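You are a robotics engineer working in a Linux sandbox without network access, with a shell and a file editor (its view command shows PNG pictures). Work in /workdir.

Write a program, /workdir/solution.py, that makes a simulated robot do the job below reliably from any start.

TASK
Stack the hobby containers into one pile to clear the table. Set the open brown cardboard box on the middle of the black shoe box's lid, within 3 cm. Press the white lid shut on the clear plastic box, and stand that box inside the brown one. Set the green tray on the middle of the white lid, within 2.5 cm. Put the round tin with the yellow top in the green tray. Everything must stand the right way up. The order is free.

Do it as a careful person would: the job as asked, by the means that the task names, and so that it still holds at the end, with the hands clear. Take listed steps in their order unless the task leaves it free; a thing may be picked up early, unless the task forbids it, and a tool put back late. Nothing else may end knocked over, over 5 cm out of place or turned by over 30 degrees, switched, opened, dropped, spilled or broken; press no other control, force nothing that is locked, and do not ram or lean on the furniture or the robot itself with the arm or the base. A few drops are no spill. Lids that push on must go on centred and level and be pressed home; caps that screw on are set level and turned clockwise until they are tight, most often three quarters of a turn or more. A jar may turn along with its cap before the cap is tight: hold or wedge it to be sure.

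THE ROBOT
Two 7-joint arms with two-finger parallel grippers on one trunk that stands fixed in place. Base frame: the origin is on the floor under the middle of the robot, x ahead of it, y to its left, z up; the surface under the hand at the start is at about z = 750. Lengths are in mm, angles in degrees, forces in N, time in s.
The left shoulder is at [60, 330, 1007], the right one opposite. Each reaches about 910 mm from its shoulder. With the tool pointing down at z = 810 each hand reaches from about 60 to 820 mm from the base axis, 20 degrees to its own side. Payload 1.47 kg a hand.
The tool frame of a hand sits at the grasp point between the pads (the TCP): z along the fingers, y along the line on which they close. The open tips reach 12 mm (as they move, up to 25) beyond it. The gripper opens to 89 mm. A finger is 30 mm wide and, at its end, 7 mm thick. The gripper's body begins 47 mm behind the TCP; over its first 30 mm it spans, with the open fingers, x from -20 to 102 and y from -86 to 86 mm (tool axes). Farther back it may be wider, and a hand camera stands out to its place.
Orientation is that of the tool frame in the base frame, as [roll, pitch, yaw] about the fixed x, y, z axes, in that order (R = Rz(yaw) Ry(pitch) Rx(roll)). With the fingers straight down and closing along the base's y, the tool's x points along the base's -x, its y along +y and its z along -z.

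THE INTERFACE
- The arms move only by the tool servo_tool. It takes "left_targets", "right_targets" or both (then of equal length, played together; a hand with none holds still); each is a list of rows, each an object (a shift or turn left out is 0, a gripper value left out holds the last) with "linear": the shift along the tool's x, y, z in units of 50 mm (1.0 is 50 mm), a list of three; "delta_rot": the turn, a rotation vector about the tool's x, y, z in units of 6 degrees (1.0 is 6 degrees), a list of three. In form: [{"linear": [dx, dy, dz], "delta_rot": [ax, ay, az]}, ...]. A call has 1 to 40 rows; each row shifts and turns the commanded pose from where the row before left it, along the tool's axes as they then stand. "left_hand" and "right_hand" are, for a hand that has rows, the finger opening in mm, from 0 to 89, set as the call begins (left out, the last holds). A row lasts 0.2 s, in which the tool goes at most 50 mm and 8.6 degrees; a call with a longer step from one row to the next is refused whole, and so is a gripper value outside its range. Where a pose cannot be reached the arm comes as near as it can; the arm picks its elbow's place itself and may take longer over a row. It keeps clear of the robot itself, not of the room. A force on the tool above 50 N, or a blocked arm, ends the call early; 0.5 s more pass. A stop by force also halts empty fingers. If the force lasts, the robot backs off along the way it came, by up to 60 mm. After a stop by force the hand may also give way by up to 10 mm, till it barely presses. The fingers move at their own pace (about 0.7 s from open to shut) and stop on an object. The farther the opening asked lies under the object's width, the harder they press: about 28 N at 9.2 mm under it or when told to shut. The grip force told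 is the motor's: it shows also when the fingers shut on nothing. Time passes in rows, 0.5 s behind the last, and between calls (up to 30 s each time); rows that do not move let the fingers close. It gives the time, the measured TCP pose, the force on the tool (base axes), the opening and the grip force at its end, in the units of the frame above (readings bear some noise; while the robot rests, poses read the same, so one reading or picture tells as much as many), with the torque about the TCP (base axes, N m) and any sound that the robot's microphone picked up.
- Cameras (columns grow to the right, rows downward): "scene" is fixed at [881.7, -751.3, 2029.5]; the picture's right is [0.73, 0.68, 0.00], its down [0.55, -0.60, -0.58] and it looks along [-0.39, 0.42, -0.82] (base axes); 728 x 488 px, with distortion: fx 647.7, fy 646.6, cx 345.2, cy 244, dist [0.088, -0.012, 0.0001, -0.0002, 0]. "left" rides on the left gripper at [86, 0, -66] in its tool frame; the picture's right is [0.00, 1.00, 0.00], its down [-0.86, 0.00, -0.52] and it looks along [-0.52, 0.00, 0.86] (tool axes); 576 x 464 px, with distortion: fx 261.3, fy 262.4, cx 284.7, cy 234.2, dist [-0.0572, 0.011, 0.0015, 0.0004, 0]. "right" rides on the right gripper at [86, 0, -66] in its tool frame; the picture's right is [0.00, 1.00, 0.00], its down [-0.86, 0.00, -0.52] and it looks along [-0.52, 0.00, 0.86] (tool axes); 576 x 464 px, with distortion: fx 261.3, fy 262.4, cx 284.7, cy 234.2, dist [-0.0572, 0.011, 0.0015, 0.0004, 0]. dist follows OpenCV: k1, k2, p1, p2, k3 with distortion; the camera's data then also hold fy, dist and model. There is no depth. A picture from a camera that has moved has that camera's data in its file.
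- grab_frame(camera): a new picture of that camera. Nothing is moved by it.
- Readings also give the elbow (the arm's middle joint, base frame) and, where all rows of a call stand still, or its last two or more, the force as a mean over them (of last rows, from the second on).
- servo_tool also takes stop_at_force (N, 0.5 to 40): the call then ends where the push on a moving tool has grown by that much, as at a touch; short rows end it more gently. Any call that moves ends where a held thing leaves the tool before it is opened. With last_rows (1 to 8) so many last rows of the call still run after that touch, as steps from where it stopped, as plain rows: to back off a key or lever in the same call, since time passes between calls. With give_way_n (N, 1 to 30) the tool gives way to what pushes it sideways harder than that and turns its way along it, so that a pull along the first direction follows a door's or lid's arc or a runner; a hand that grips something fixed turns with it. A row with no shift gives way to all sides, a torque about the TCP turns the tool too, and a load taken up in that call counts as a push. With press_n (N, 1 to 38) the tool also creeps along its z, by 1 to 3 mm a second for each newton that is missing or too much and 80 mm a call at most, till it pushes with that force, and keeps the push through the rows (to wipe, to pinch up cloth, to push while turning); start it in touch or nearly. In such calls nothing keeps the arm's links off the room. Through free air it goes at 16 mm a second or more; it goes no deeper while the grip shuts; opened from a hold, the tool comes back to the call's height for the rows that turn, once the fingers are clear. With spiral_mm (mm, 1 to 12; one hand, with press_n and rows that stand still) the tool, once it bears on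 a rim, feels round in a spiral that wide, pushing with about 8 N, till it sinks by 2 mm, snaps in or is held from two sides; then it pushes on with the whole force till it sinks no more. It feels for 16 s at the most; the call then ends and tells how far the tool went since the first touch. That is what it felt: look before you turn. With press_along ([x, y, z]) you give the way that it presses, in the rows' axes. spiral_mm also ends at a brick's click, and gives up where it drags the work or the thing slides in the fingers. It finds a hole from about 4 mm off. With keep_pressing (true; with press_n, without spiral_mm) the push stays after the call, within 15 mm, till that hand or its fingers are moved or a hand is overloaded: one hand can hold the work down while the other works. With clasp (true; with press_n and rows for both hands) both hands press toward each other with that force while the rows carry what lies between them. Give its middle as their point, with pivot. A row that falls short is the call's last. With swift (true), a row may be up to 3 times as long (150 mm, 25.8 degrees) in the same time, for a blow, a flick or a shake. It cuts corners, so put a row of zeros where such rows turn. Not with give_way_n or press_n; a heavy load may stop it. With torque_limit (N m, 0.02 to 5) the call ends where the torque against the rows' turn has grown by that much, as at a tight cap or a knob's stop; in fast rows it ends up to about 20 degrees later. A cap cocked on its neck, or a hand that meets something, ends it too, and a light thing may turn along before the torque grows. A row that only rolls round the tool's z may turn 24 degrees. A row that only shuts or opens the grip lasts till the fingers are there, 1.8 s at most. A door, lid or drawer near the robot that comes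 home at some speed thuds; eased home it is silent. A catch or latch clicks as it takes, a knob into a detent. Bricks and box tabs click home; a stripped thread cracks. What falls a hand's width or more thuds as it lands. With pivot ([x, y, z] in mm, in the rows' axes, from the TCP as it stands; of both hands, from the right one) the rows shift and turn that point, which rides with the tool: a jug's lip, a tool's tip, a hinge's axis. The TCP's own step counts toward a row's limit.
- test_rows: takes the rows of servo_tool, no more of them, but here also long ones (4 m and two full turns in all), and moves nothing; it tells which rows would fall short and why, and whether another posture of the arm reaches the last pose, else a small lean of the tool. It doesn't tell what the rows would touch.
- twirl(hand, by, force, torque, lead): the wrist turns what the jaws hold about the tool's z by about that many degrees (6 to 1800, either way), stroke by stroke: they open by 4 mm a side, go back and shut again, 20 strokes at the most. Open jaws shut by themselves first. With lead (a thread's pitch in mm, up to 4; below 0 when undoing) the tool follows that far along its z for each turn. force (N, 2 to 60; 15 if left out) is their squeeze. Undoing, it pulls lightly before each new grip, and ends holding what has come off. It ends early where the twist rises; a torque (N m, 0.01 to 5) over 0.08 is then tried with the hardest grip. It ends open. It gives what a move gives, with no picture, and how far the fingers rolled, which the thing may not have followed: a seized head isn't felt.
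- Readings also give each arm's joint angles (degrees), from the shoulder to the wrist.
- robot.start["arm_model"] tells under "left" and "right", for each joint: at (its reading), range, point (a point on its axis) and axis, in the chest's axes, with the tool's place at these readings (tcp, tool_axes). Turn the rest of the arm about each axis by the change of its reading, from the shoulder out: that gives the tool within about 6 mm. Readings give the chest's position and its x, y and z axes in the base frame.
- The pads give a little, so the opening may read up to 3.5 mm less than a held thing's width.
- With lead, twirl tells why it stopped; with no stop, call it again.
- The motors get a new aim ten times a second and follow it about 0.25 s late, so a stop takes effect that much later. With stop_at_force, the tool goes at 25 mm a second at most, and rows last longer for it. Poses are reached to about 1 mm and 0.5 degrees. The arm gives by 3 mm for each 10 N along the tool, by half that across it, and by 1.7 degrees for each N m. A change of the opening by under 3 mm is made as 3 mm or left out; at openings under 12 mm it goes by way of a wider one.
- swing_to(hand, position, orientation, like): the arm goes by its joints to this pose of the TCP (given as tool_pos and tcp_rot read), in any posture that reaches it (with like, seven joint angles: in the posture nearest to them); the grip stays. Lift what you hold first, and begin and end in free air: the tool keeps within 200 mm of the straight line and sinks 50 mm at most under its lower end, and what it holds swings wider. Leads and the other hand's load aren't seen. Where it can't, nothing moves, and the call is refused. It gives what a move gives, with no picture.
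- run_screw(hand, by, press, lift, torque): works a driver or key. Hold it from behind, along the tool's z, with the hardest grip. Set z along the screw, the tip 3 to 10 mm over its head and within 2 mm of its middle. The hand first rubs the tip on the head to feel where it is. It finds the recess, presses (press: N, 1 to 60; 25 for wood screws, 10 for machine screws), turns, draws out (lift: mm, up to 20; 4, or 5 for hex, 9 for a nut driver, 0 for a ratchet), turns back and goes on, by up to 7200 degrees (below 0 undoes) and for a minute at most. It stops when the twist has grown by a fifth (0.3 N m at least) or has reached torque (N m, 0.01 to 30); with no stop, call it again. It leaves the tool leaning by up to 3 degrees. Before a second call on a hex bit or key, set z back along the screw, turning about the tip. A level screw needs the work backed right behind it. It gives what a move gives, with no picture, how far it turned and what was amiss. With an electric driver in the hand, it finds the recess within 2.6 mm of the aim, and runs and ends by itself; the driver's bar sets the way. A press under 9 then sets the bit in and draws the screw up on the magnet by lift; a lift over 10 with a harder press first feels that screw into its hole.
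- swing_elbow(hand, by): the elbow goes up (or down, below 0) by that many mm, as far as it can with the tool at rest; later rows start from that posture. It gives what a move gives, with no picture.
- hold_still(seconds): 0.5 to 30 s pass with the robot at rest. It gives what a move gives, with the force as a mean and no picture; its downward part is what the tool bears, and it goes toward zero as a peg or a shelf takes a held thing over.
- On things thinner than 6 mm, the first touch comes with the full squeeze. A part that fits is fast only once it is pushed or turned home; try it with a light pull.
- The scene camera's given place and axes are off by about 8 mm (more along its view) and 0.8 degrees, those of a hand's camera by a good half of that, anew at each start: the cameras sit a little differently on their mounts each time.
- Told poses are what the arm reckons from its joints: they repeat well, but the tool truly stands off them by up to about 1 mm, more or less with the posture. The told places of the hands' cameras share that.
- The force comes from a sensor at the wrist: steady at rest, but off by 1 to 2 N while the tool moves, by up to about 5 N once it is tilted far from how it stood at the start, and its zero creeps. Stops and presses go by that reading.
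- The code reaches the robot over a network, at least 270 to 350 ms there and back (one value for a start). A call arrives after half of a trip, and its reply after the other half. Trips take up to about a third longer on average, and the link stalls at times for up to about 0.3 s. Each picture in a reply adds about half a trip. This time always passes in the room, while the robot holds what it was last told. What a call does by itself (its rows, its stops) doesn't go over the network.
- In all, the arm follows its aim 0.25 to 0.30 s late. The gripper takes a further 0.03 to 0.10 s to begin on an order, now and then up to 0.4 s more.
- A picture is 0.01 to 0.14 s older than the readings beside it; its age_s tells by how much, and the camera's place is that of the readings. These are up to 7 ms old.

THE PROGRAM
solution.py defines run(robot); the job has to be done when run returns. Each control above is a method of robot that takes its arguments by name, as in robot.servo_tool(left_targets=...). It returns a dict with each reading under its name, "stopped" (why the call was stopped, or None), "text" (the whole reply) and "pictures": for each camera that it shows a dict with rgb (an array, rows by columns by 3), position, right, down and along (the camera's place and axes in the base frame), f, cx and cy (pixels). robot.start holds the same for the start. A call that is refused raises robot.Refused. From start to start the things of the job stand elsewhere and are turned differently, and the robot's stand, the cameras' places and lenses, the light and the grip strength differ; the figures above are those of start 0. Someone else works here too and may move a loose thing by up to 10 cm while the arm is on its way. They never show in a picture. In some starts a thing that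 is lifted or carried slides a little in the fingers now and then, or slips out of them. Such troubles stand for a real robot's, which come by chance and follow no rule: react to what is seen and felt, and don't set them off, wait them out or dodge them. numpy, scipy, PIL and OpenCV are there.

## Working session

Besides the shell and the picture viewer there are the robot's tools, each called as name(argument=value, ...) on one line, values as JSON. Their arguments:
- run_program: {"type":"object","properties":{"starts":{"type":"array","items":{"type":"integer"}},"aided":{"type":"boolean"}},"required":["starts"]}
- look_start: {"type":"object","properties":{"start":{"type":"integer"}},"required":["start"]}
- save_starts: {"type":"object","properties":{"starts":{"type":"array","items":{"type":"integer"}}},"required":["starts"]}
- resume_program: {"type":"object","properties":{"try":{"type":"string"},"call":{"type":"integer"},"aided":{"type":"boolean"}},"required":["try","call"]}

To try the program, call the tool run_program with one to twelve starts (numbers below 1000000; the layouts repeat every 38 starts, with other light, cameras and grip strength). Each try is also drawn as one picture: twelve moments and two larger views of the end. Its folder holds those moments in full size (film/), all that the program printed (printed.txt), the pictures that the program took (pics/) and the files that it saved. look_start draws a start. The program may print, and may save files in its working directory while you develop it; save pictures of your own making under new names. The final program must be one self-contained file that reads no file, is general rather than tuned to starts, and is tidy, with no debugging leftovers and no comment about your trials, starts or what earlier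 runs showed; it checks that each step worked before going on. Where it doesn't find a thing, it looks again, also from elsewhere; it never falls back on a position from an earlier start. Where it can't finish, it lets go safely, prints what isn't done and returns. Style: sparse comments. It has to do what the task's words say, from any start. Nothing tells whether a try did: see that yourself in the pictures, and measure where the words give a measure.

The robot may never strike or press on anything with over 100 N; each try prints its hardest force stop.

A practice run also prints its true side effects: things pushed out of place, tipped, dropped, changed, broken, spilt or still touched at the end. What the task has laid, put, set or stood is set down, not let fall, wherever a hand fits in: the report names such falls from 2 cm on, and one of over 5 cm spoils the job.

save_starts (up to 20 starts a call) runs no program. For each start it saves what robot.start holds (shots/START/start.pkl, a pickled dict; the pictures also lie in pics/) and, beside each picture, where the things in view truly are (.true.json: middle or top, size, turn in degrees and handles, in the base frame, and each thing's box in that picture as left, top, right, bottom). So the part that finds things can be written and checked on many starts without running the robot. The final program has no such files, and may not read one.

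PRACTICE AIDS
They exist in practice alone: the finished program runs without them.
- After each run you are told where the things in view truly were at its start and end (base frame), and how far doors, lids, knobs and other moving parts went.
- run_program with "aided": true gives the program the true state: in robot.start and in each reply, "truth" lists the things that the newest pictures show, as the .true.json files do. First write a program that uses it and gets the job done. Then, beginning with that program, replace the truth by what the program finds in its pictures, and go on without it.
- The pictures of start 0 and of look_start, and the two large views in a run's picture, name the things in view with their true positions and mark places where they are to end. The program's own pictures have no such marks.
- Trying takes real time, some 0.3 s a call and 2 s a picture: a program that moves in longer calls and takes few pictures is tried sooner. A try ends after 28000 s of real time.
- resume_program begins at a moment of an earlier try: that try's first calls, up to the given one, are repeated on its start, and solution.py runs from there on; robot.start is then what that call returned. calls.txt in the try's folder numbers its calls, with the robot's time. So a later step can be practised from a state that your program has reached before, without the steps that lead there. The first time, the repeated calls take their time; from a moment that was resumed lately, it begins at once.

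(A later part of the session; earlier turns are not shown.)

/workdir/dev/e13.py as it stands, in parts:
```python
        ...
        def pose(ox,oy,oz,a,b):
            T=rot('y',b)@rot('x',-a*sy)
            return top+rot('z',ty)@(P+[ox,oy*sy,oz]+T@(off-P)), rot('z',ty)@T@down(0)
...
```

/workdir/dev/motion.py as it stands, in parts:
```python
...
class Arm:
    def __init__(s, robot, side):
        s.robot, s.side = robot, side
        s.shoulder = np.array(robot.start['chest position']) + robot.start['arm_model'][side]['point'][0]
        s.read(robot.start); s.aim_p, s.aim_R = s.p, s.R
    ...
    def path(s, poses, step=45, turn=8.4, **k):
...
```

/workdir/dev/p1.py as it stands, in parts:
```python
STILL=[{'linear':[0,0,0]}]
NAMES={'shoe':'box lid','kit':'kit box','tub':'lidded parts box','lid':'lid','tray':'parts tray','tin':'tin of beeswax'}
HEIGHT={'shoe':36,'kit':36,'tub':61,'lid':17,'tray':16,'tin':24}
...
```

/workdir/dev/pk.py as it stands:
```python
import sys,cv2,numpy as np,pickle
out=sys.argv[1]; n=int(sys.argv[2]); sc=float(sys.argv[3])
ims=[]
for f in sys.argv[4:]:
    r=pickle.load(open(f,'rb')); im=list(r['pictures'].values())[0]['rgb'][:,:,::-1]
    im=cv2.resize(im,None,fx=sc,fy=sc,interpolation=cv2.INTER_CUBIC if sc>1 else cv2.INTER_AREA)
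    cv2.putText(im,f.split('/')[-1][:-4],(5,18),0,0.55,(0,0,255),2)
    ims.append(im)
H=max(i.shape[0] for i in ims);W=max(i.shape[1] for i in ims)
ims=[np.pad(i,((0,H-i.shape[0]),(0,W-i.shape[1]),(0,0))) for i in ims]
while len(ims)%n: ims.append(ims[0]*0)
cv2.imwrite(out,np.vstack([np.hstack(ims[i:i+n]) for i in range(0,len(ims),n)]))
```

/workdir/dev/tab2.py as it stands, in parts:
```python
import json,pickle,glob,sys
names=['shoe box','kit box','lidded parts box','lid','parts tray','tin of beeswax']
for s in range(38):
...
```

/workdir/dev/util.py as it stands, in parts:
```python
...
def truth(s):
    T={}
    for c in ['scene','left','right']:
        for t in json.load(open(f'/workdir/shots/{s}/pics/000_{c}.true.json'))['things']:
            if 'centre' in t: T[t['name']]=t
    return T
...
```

```bash
cd /workdir; python dev/pk.py dev/m.png 5 0.66 runs/019_start*/s04_survey1.pkl runs/019_start*/s*_tub_placed.pkl
```

```text
(no output)
```

View /workdir/dev/m.png

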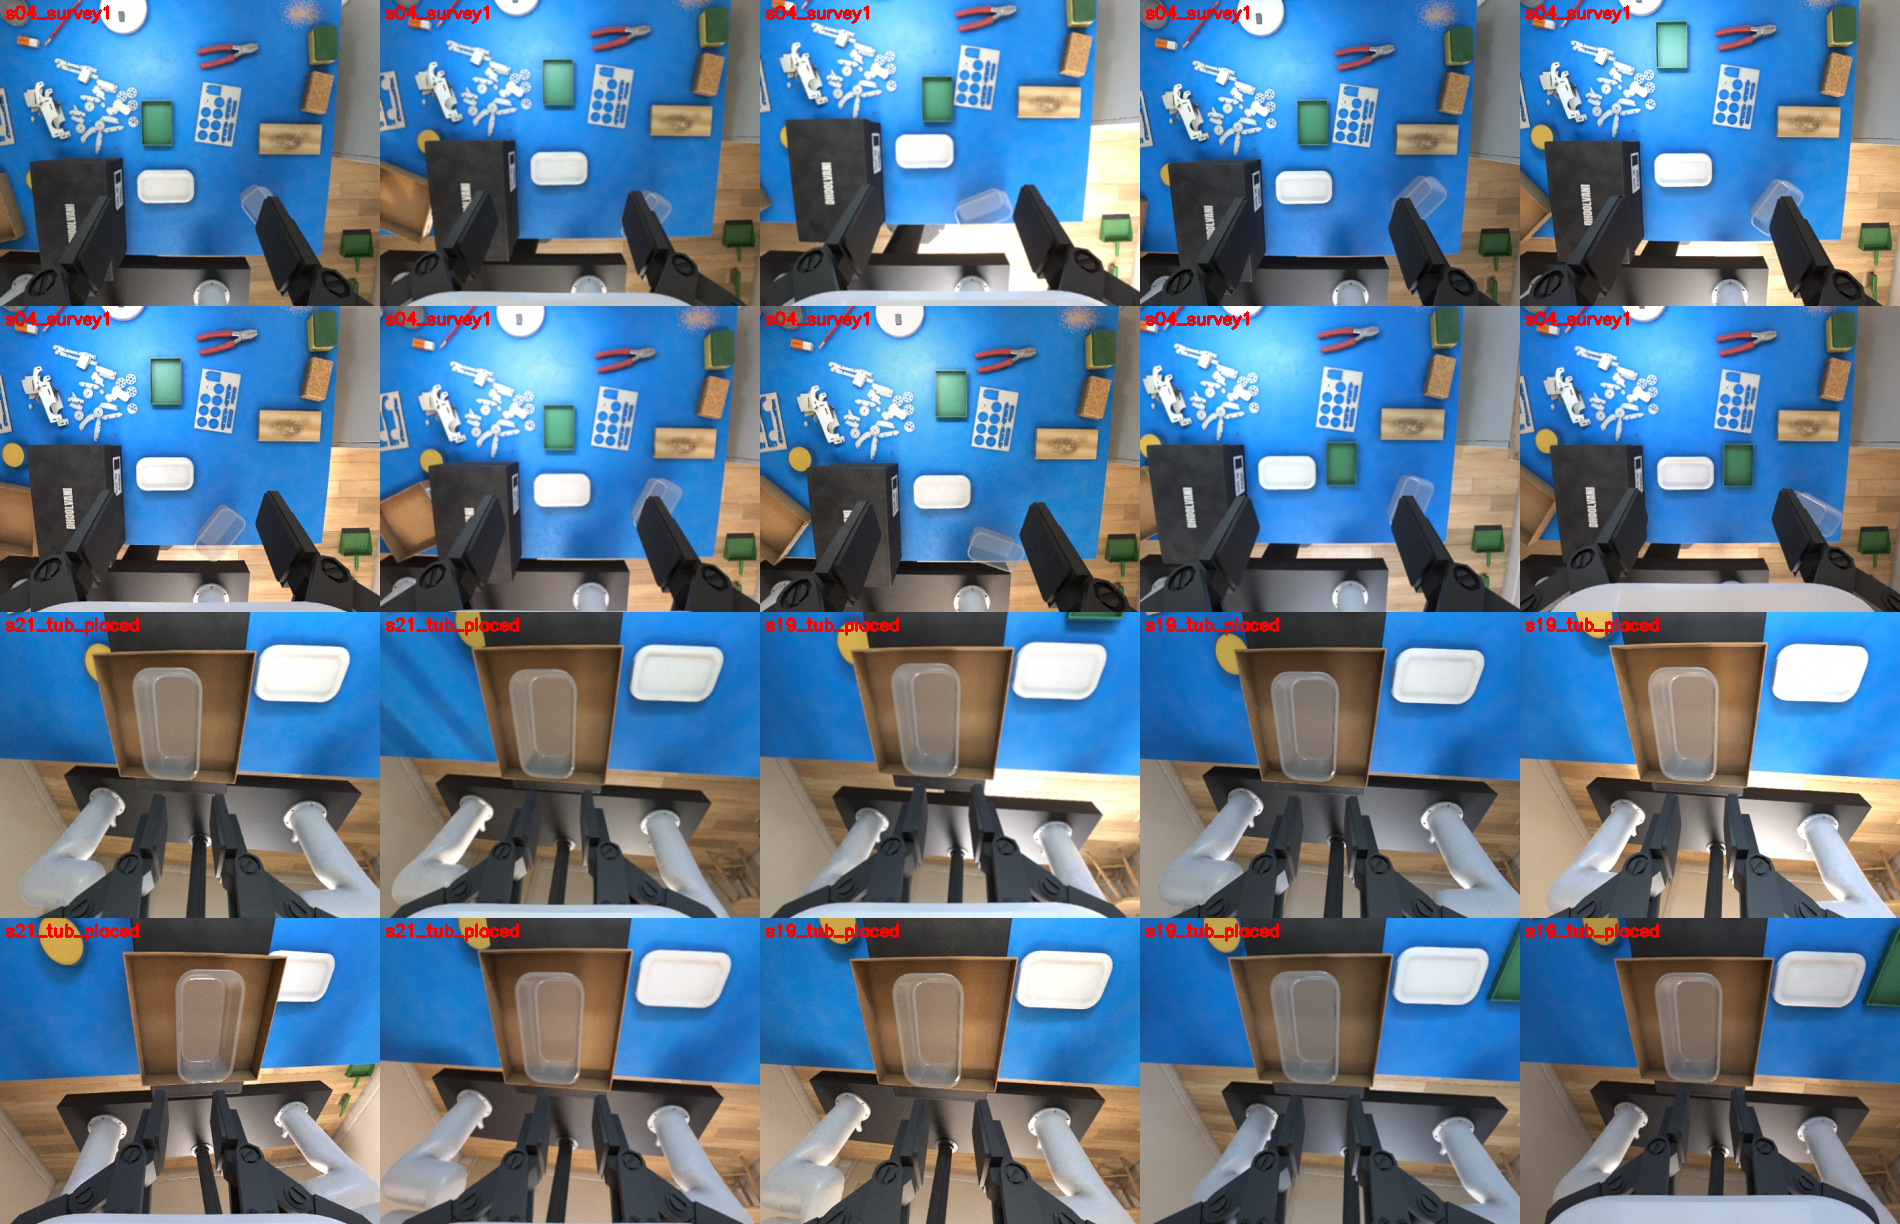

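```bash
cd /workdir; cat > dev/geo.py <<'E'
import cv2
import numpy as np
from scipy.spatial.transform import Rotation

UP = np.array([0., 0., 1.])


def rot(axes, degrees):
    return Rotation.from_euler(axes, degrees, degrees=True).as_matrix()


def wrap(angle, period=360):
    return (angle + period / 2) % period - period / 2


def unit(angle):
    return np.array([np.cos(np.radians(angle)), np.sin(np.radians(angle)), 0.])


def bearing(v):
    return np.degrees(np.arctan2(v[1], v[0]))


def down(heading, tilt=0):
    """Fingers down, the camera on the side of `heading`, the tips tilted toward it."""
    return rot('z', heading) @ rot('y', -tilt) @ np.diag([1., -1., -1.])


def ring(z, length, width, radius, n=7):
    """Outline of a level rounded rectangle."""
    points = []
    for k, (sx, sy) in enumerate(((1, 1), (-1, 1), (-1, -1), (1, -1))):
        corner = np.array([sx * (length / 2 - radius), sy * (width / 2 - radius), z])
        points += [corner + radius * unit(90 * k + a) for a in np.linspace(0, 90, n if radius else 1)]
    return np.array(points)
E
cat > dev/v0.py <<'E'
import sys,glob,pickle; sys.path.insert(0,'/workdir/dev')
from geo import *
def tone(name,im):
    r,g,b=im[...,0],im[...,1],im[...,2]; s=r+g+b+40
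    if name=='kit': return (r-b)/s
    if name=='tray': return (2*g-r-b)/s
    if name=='tin': return (r+g-2*b)/s*0.6
    if name=='shoe': return -b/300
    return im.min(-1)/200
def shape(name,q):
    if name=='shoe': R=[(120,q[0],q[1],2),(84,q[0],q[1],2),(0,q[2],q[3],2)]
    if name=='kit': R=[(q[2],q[0],q[1],0),(0,q[0],q[1],0)]
    if name=='tray': R=[(q[2],q[0],q[1],0),(0,q[0],q[1],0)]
    if name=='tin': R=[(q[1],q[0],q[0],q[0]/2)]
    if name=='tub': R=[(61,q[0]-1,q[1]-1,q[2]),(q[6],q[0],q[1],q[2]),(0,q[3],q[4],q[5])]
    if name=='lid': R=[(17,q[0]-q[4],q[1]-q[4],q[2]-q[4]/2),(q[3],q[0],q[1],q[2]),(q[5],q[0],q[1],q[2])]
    return np.vstack([ring(*r) for r in R])
Q0={'shoe':[319,199,313,193],'kit':[200,215,36],'tray':[130,90,16],'tin':[74,24],'tub':[162,90,22,140,68,14,58],'lid':[170,98,26,13,6,1]}
NAMES={'shoe':'shoe box','kit':'kit box','tub':'lidded parts box','lid':'lid','tray':'parts tray','tin':'tin of beeswax'}
def fingers(w):
    y=w/2; t=np.interp(w,[0,15,25,40,60,89],[24.4,25.1,25.2,24.2,21,12.2])
    for s in (1,-1):
        yield np.array([[x,s*(y+b),t+z] for x in (-17,17) for b,z in ((-3,4),(11,4),(-3,-60),(20,-60))])
        yield np.array([[x,s*yy,t+z] for x in (-20,22) for yy,z in ((y,-42),(y+28,-42),(max(y+28,62),-80),(0,-80))])
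class View:
    def __init__(s,r):
        s.side,p=list(r['pictures'].items())[0]; s.p=p
        s.im=cv2.GaussianBlur(p['rgb'].astype(np.float32),(0,0),0.7); s.T={}
        s.o=np.array(p['position']); s.A=np.stack([p['right'],p['down'],p['along']],1)
        s.mask=np.zeros(s.im.shape[:2],np.uint8); s.mask[4:-4,4:-4]=1; s.mask[435:]=0
        s.tp,s.tR,s.w=r['p'],r['R'],r['w']
    def block(s,m):
        s.mask[4:435,4:-4]=1
        for f in fingers(s.w):
            uv=s.project(s.tp+f@s.tR.T,m); cv2.fillConvexPoly(s.mask,cv2.convexHull(np.clip(uv,-2000,2000).astype(np.int32)),0)
    def flat(s,X,m):
        c=((X-s.o)@s.A-m[:3])@Rotation.from_rotvec(m[3:6],degrees=True).as_matrix()
        return c[:,:2]/np.maximum(c[:,2:],5)
    def project(s,X,m):
        x,y=np.clip(s.flat(X,m),-3,3).T; k1,k2,p1,p2,k3=s.p['dist']; r=x*x+y*y; g=1+r*(k1+m[9]/100+r*(k2+r*k3)); p=s.p
        return np.c_[(x*g+2*p1*x*y+p2*(r+2*x*x))*(p['f']+m[6])+p['cx']+m[7],(y*g+p1*(r+2*y*y)+2*p2*x*y)*(p['fy']+m[6])+p['cy']+m[8]]
    def edges(s,name,P,pose,m,L):
        X=pose[:3]+P@rot('xyz',pose[3:]).T
        h=cv2.convexHull(s.flat(X,m).astype(np.float32),returnPoints=False)[:,0]; j=np.roll(h,-1)
        n=np.linalg.norm(X[h]-X[j],axis=1); cum=np.r_[0,np.cumsum(n)]; d=(np.arange(160)+.5)/160*cum[-1]
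        k=np.searchsorted(cum,d)-1; t=((d-cum[k])/n[k])[:,None]; a,b=h[k],j[k]
        Y=X[a]*(1-t)+X[b]*t; u=s.project(Y,m); T=s.project(Y+(X[b]-X[a])/n[k,None],m)-u; T/=np.linalg.norm(T,axis=1)[:,None]+1e-9
        N=np.c_[T[:,1],-T[:,0]]; off=np.arange(-L-3,L+3.1,.5)
        G=(u[:,None]+off[:,None]*N[:,None]).astype(np.float32)
        ok=cv2.remap(s.mask,G[:,::3],None,cv2.INTER_NEAREST).all(1)
        if name not in s.T: s.T[name]=tone(name,s.im)
        pr=sum(cv2.remap(s.T[name],(G+e*T[:,None]).astype(np.float32),None,cv2.INTER_LINEAR) for e in (-1.2,0,1.2))/3
        D=pr[:,:-6]-pr[:,6:]; o=off[3:-3]
        i=np.argmax((D*np.exp(-.5*(o/(L*.9))**2))[:,2:-2],1)+2; r=np.arange(len(i))
        i=i+(D[r,i+1]>D[r,i]).astype(int)-(D[r,i-1]>D[r,i])
        l,c,rr=D[r,i-1],D[r,i],D[r,i+1]; e=o[i]+.5*np.clip((l-rr)/np.minimum(2*(l-2*c+rr),-1e-6),-.5,.5)
        ok&=c>0.04
        return a[ok],b[ok],t[ok],(u+e[:,None]*N)[ok],N[ok]
def load(run):
    out=[]
    for f in sorted(glob.glob(run+'/s*.pkl')):
        r=pickle.load(open(f,'rb')); v=View(r); v.tag=f.split('/')[-1][4:-4]; v.truth={t['name']:t for t in r['truth'] if 'centre' in t}; out.append(v)
    return out
def truepose(v,n):
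    t=v.truth.get(NAMES[n]) or (v.truth.get('box lid') if n=='shoe' else None)
    if t is None: return None
    z=750 if n=='shoe' else t['centre'][2]-t['size'][2]/2
    if abs(z-750)<1.1: z=750
    return np.array([*t['centre'][:2],z,0,3.3 if n=='lid' and t['tilt']==3 else 0,t['yaw']],float)
E
cat > dev/v1.py <<'E'
from v0 import *
from scipy.optimize import least_squares
for run in sys.argv[1:]:
    V=load(run); obs=[]; poses={}
    for v in V:
        names=['shoe','kit','lid','tray','tin','tub'] if v.tag.startswith('survey') else [v.tag.split('_')[0]] if v.tag.split('_')[1] in ('look','near','placed','pressed') and v.tag!='lid_placed' else []
        for n in names:
            p=truepose(v,n)
            if p is None: continue
            u=v.project(p[None,:3],np.zeros(10))[0]
            if not(40<u[0]<536 and 30<u[1]<300) or np.linalg.norm(p[:3]-v.o)>620 or n=='tin' and v.tag.startswith('survey'): continue
            key=(n,tuple(p)); poses.setdefault(key,p); obs.append((v,n,key))
    keys=list(poses); names=list(Q0); qi=np.cumsum([0]+[len(Q0[n]) for n in names])
    x0=np.r_[np.zeros(20),np.concatenate([Q0[n] for n in names]),np.concatenate([poses[k] for k in keys])]
    sig=np.r_[[6,6,6,.6,.6,.6,3,3,3,1]*2,np.ones(qi[-1])*4,np.concatenate([[.6,.6,.4 if k[1][2]!=750 else .01,.01,.3 if k[1][4] else .01,.4] for k in keys])]
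    def un(x): return {'left':x[:10],'right':x[10:20]},{n:shape(n,x[20+qi[i]:20+qi[i+1]]) for i,n in enumerate(names)},{k:x[20+qi[-1]+6*i:][:6] for i,k in enumerate(keys)}
    x=x0.copy()
    for L in (12,8,5,3,3):
        M,S,P=un(x)
        for v in V: v.block(M[v.side])
        E=[v.edges(n,S[n],P[k],M[v.side],L) for v,n,k in obs]
        def res(x,parts=False):
            M,S,P=un(x); R=[]
            for (v,n,k),(a,b,t,u,N) in zip(obs,E):
                X=P[k][:3]+(S[n][a]*(1-t)+S[n][b]*t)@rot('xyz',P[k][3:]).T
                R.append(((v.project(X,M[v.side])-u)*N).sum(1))
            return R if parts else np.concatenate(R)
        J=np.stack([(res(x+np.eye(len(x))[i]*.01)-res(x-np.eye(len(x))[i]*.01))/.02 for i in range(len(x))],1); r0=res(x); d=np.zeros(len(x))
        for it in range(8):
            w=1/(1+((r0+J@d)/(L/7))**2)/1.5**2
            d=-np.linalg.solve(J.T@(J*w[:,None])+np.diag(sig**-2.),J.T@(w*r0)+(x-x0)/sig**2)
        x=x+d
    np.set_printoptions(precision=1,suppress=True,linewidth=200)
    print(run,'L',np.round(x[:10],2).tolist(),'R',np.round(x[10:20],2).tolist())
    print('  ',*[n+str(x[20+qi[i]:20+qi[i+1]]) for i,n in enumerate(names)])
    R=res(x,True); print('  ',*['%s %.2f'%(n,np.median(np.abs(np.concatenate([r for r,o in zip(R,obs) if o[1]==n])))) for n in names])
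    M,S,P=un(x); pickle.dump(M,open(run+'/mount.pk','wb'))
    if len(sys.argv)==2:
        ims=[]
        for (v,n,k),e,r in zip(obs,E,R):
            if v.tag.startswith('survey') and n!='shoe': continue
            im=v.p['rgb'][:,:,::-1].copy(); im[v.mask==0]=im[v.mask==0]//2+[0,60,0]
            for u,q in zip(e[3],r): cv2.circle(im,tuple((u*8).astype(int)),10,(0,255,0) if abs(q)<.8 else (0,0,255),-1,cv2.LINE_AA,3)
            ims.append(im)
        while len(ims)%5: ims.append(ims[0]*0)
        cv2.imwrite('/workdir/dev/m.png',cv2.resize(np.vstack([np.hstack(ims[i:i+5]) for i in range(0,len(ims),5)]),None,fx=.68,fy=.68,interpolation=cv2.INTER_AREA))
E
cd dev; time python v1.py ../runs/019_start4
```

```text
../runs/019_start4 L [-1.09, 3.32, 8.83, -0.43, -0.66, 0.22, 0.65, 0.73, 0.58, -0.14] R [3.19, -2.64, 4.66, -0.3, 0.05, -0.19, 0.41, -0.68, -0.14, 0.04]
   shoe[317.5 199.  310.6 192.9] kit[199.3 215.1  36.1] tray[129.3  89.   15.1] tin[75.5 23.8] tub[162.7  90.   25.6 139.3  68.7  15.8  59.8] lid[169.9  97.6  30.   16.    6.    1.4]
   shoe 0.39 kit 0.29 tray 0.27 tin 0.22 tub 0.13 lid 0.11
real	0m5.456s
user	0m5.856s
sys	0m0.253s
```

View /workdir/dev/m.png

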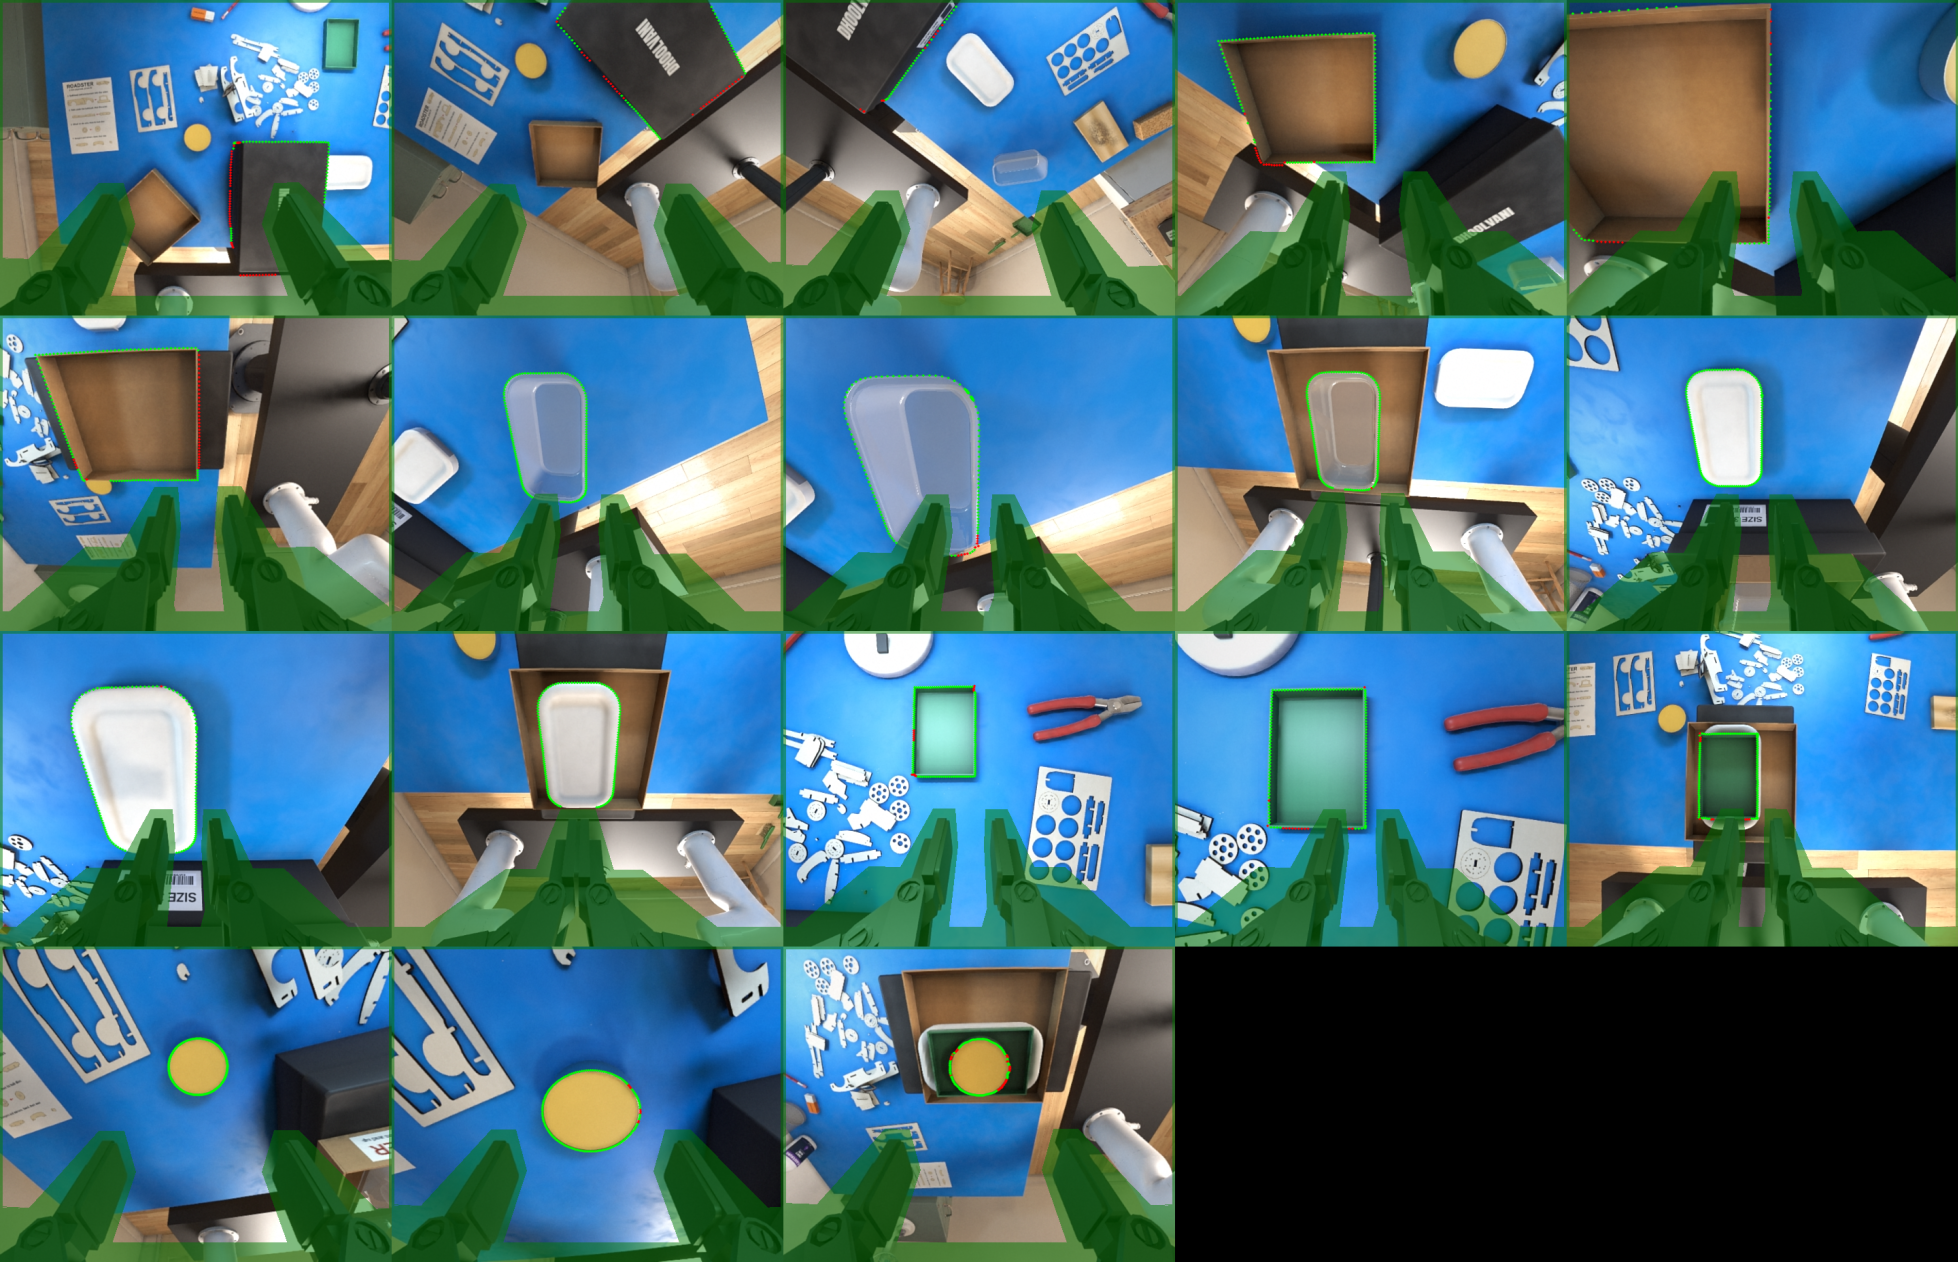

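```bash
cd /workdir/dev; python v1.py ../runs/019_start{0,1,3,5,6,7,8,9,10} | grep -v "^   shoe 0" | sed 's/..\/runs\///'
```

```text
019_start0 L [-2.94, 2.71, -8.24, -0.21, 0.21, 0.24, 1.1, 2.59, 0.88, -0.94] R [-1.1, -2.71, 3.55, -0.12, 0.09, -0.06, 0.2, 0.23, -0.23, 0.44]
   shoe[316.  201.7 311.4 193.2] kit[201.  215.9  35.4] tray[128.5  89.   15.7] tin[75.7 23.1] tub[162.1  90.2  25.3 142.6  67.2  15.2  58.5] lid[170.2  97.9  30.4  16.    6.   -0.7]
019_start1 L [-4.23, 2.4, -11.51, -0.55, 0.25, 0.09, 1.34, -0.33, 1.99, -0.27] R [6.54, -1.91, -7.47, -0.29, -0.06, 0.09, 0.76, -0.09, -1.06, 0.23]
   shoe[317.9 196.  309.8 189.6] kit[201.1 216.4  35.3] tray[129.6  88.2  18.2] tin[75.7 23.5] tub[163.7  90.8  25.5 139.1  66.8  15.2  58.8] lid[170.8  99.4  30.1  12.8   1.3   5.4]
019_start3 L [2.09, -2.07, -7.91, -0.11, -0.15, 0.19, 0.6, 1.14, -0.52, -0.11] R [4.26, -3.87, 0.91, 0.08, 0.04, 0.13, -0.12, 0.4, -0.6, -0.05]
   shoe[316.  200.3 311.  189.4] kit[200.9 215.4  36.2] tray[129.2  89.2  15.3] tin[76.  23.8] tub[162.3  89.6  25.7 139.9  66.7  16.3  61.2] lid[170.   98.2  29.8  15.4   3.4  -1.1]
019_start5 L [3.4, 1.68, -2.55, -0.42, -0.55, -0.18, -0.19, -0.62, 0.19, 0.14] R [-1.28, 3.16, 1.34, -0.06, 0.04, -0.1, 0.35, -0.3, -1.06, 0.29]
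   shoe[313.9 199.1 311.1 191.9] kit[200.6 215.5  37.9] tray[128.9  89.4  15.9] tin[76.1 24.8] tub[162.5  90.6  25.4 140.4  68.5  18.   58.6] lid[170.3  97.9  30.2  16.2   6.   -0. ]
019_start6 L [-1.43, -0.55, -6.28, -0.09, 0.12, 0.34, -0.58, -1.28, -1.17, 0.01] R [-3.19, 0.41, 0.32, -0.62, 0.12, -0.16, 0.69, 0.32, 0.46, -0.15]
   shoe[315.  197.7 310.2 188.6] kit[201.  217.2  36.4] tray[127.4  88.4  17.1] tin[75.9 23.7] tub[162.3  89.9  25.5 139.   67.7  15.   61.2] lid[170.6  98.9  30.2  14.8   2.    2. ]
019_start7 L [3.31, 2.81, -0.74, -0.26, -0.34, 0.02, 0.74, -0.57, 0.25, -0.18] R [-1.47, -1.41, 7.55, 0.02, -0.27, -0.24, 0.35, -0.34, -0.57, 0.15]
   shoe[315.7 197.5 311.1 189. ] kit[202.  214.8  36.4] tray[127.1  89.   16.2] tin[76.1 22.3] tub[162.6  90.4  25.5 138.2  70.7  17.8  58.5] lid[170.1  98.1  30.1  15.6   3.1   2. ]
019_start8 L [-6.49, -0.67, -3.74, -0.0, 0.47, 0.67, 0.28, 0.31, -1.07, 0.07] R [1.45, -0.75, 2.78, -0.67, 0.08, -0.0, -0.37, -0.86, -1.04, 0.13]
   shoe[317.7 198.1 311.2 193.6] kit[200.6 214.7  35.2] tray[128.4  88.9  15.9] tin[76.1 21.3] tub[163.   90.2  25.4 140.2  66.7  14.4  60.1] lid[170.3  98.4  30.   16.1   6.    0.7]
019_start9 L [2.48, -2.28, -6.16, -0.26, 0.13, 0.66, -0.98, 0.13, -0.79, 0.29] R [-1.25, 3.35, -5.69, -0.4, 0.22, -0.0, -0.13, 0.79, -0.87, 0.53]
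   shoe[314.7 198.4 309.2 191.9] kit[202.  215.3  36.6] tray[128.7  88.8  15.7] tin[76.7 20.9] tub[161.9  90.4  25.2 140.   68.   14.   58.8] lid[169.9  98.   30.   16.3   6.   -0.7]
019_start10 L [0.88, -3.68, 0.15, 0.05, 0.45, 0.38, 0.28, 0.79, 0.32, -0.01] R [-0.41, 3.6, 2.02, -0.14, -0.16, 0.22, -1.63, -0.88, -0.45, -0.16]
   shoe[317.1 198.7 309.8 192.5] kit[200.9 214.8  36.3] tray[127.8  89.3  15.9] tin[75.5 24.1] tub[162.7  90.5  25.8 139.9  72.2  17.   59.4] lid[171.5  98.5  30.5  14.4   6.    1.4]
```

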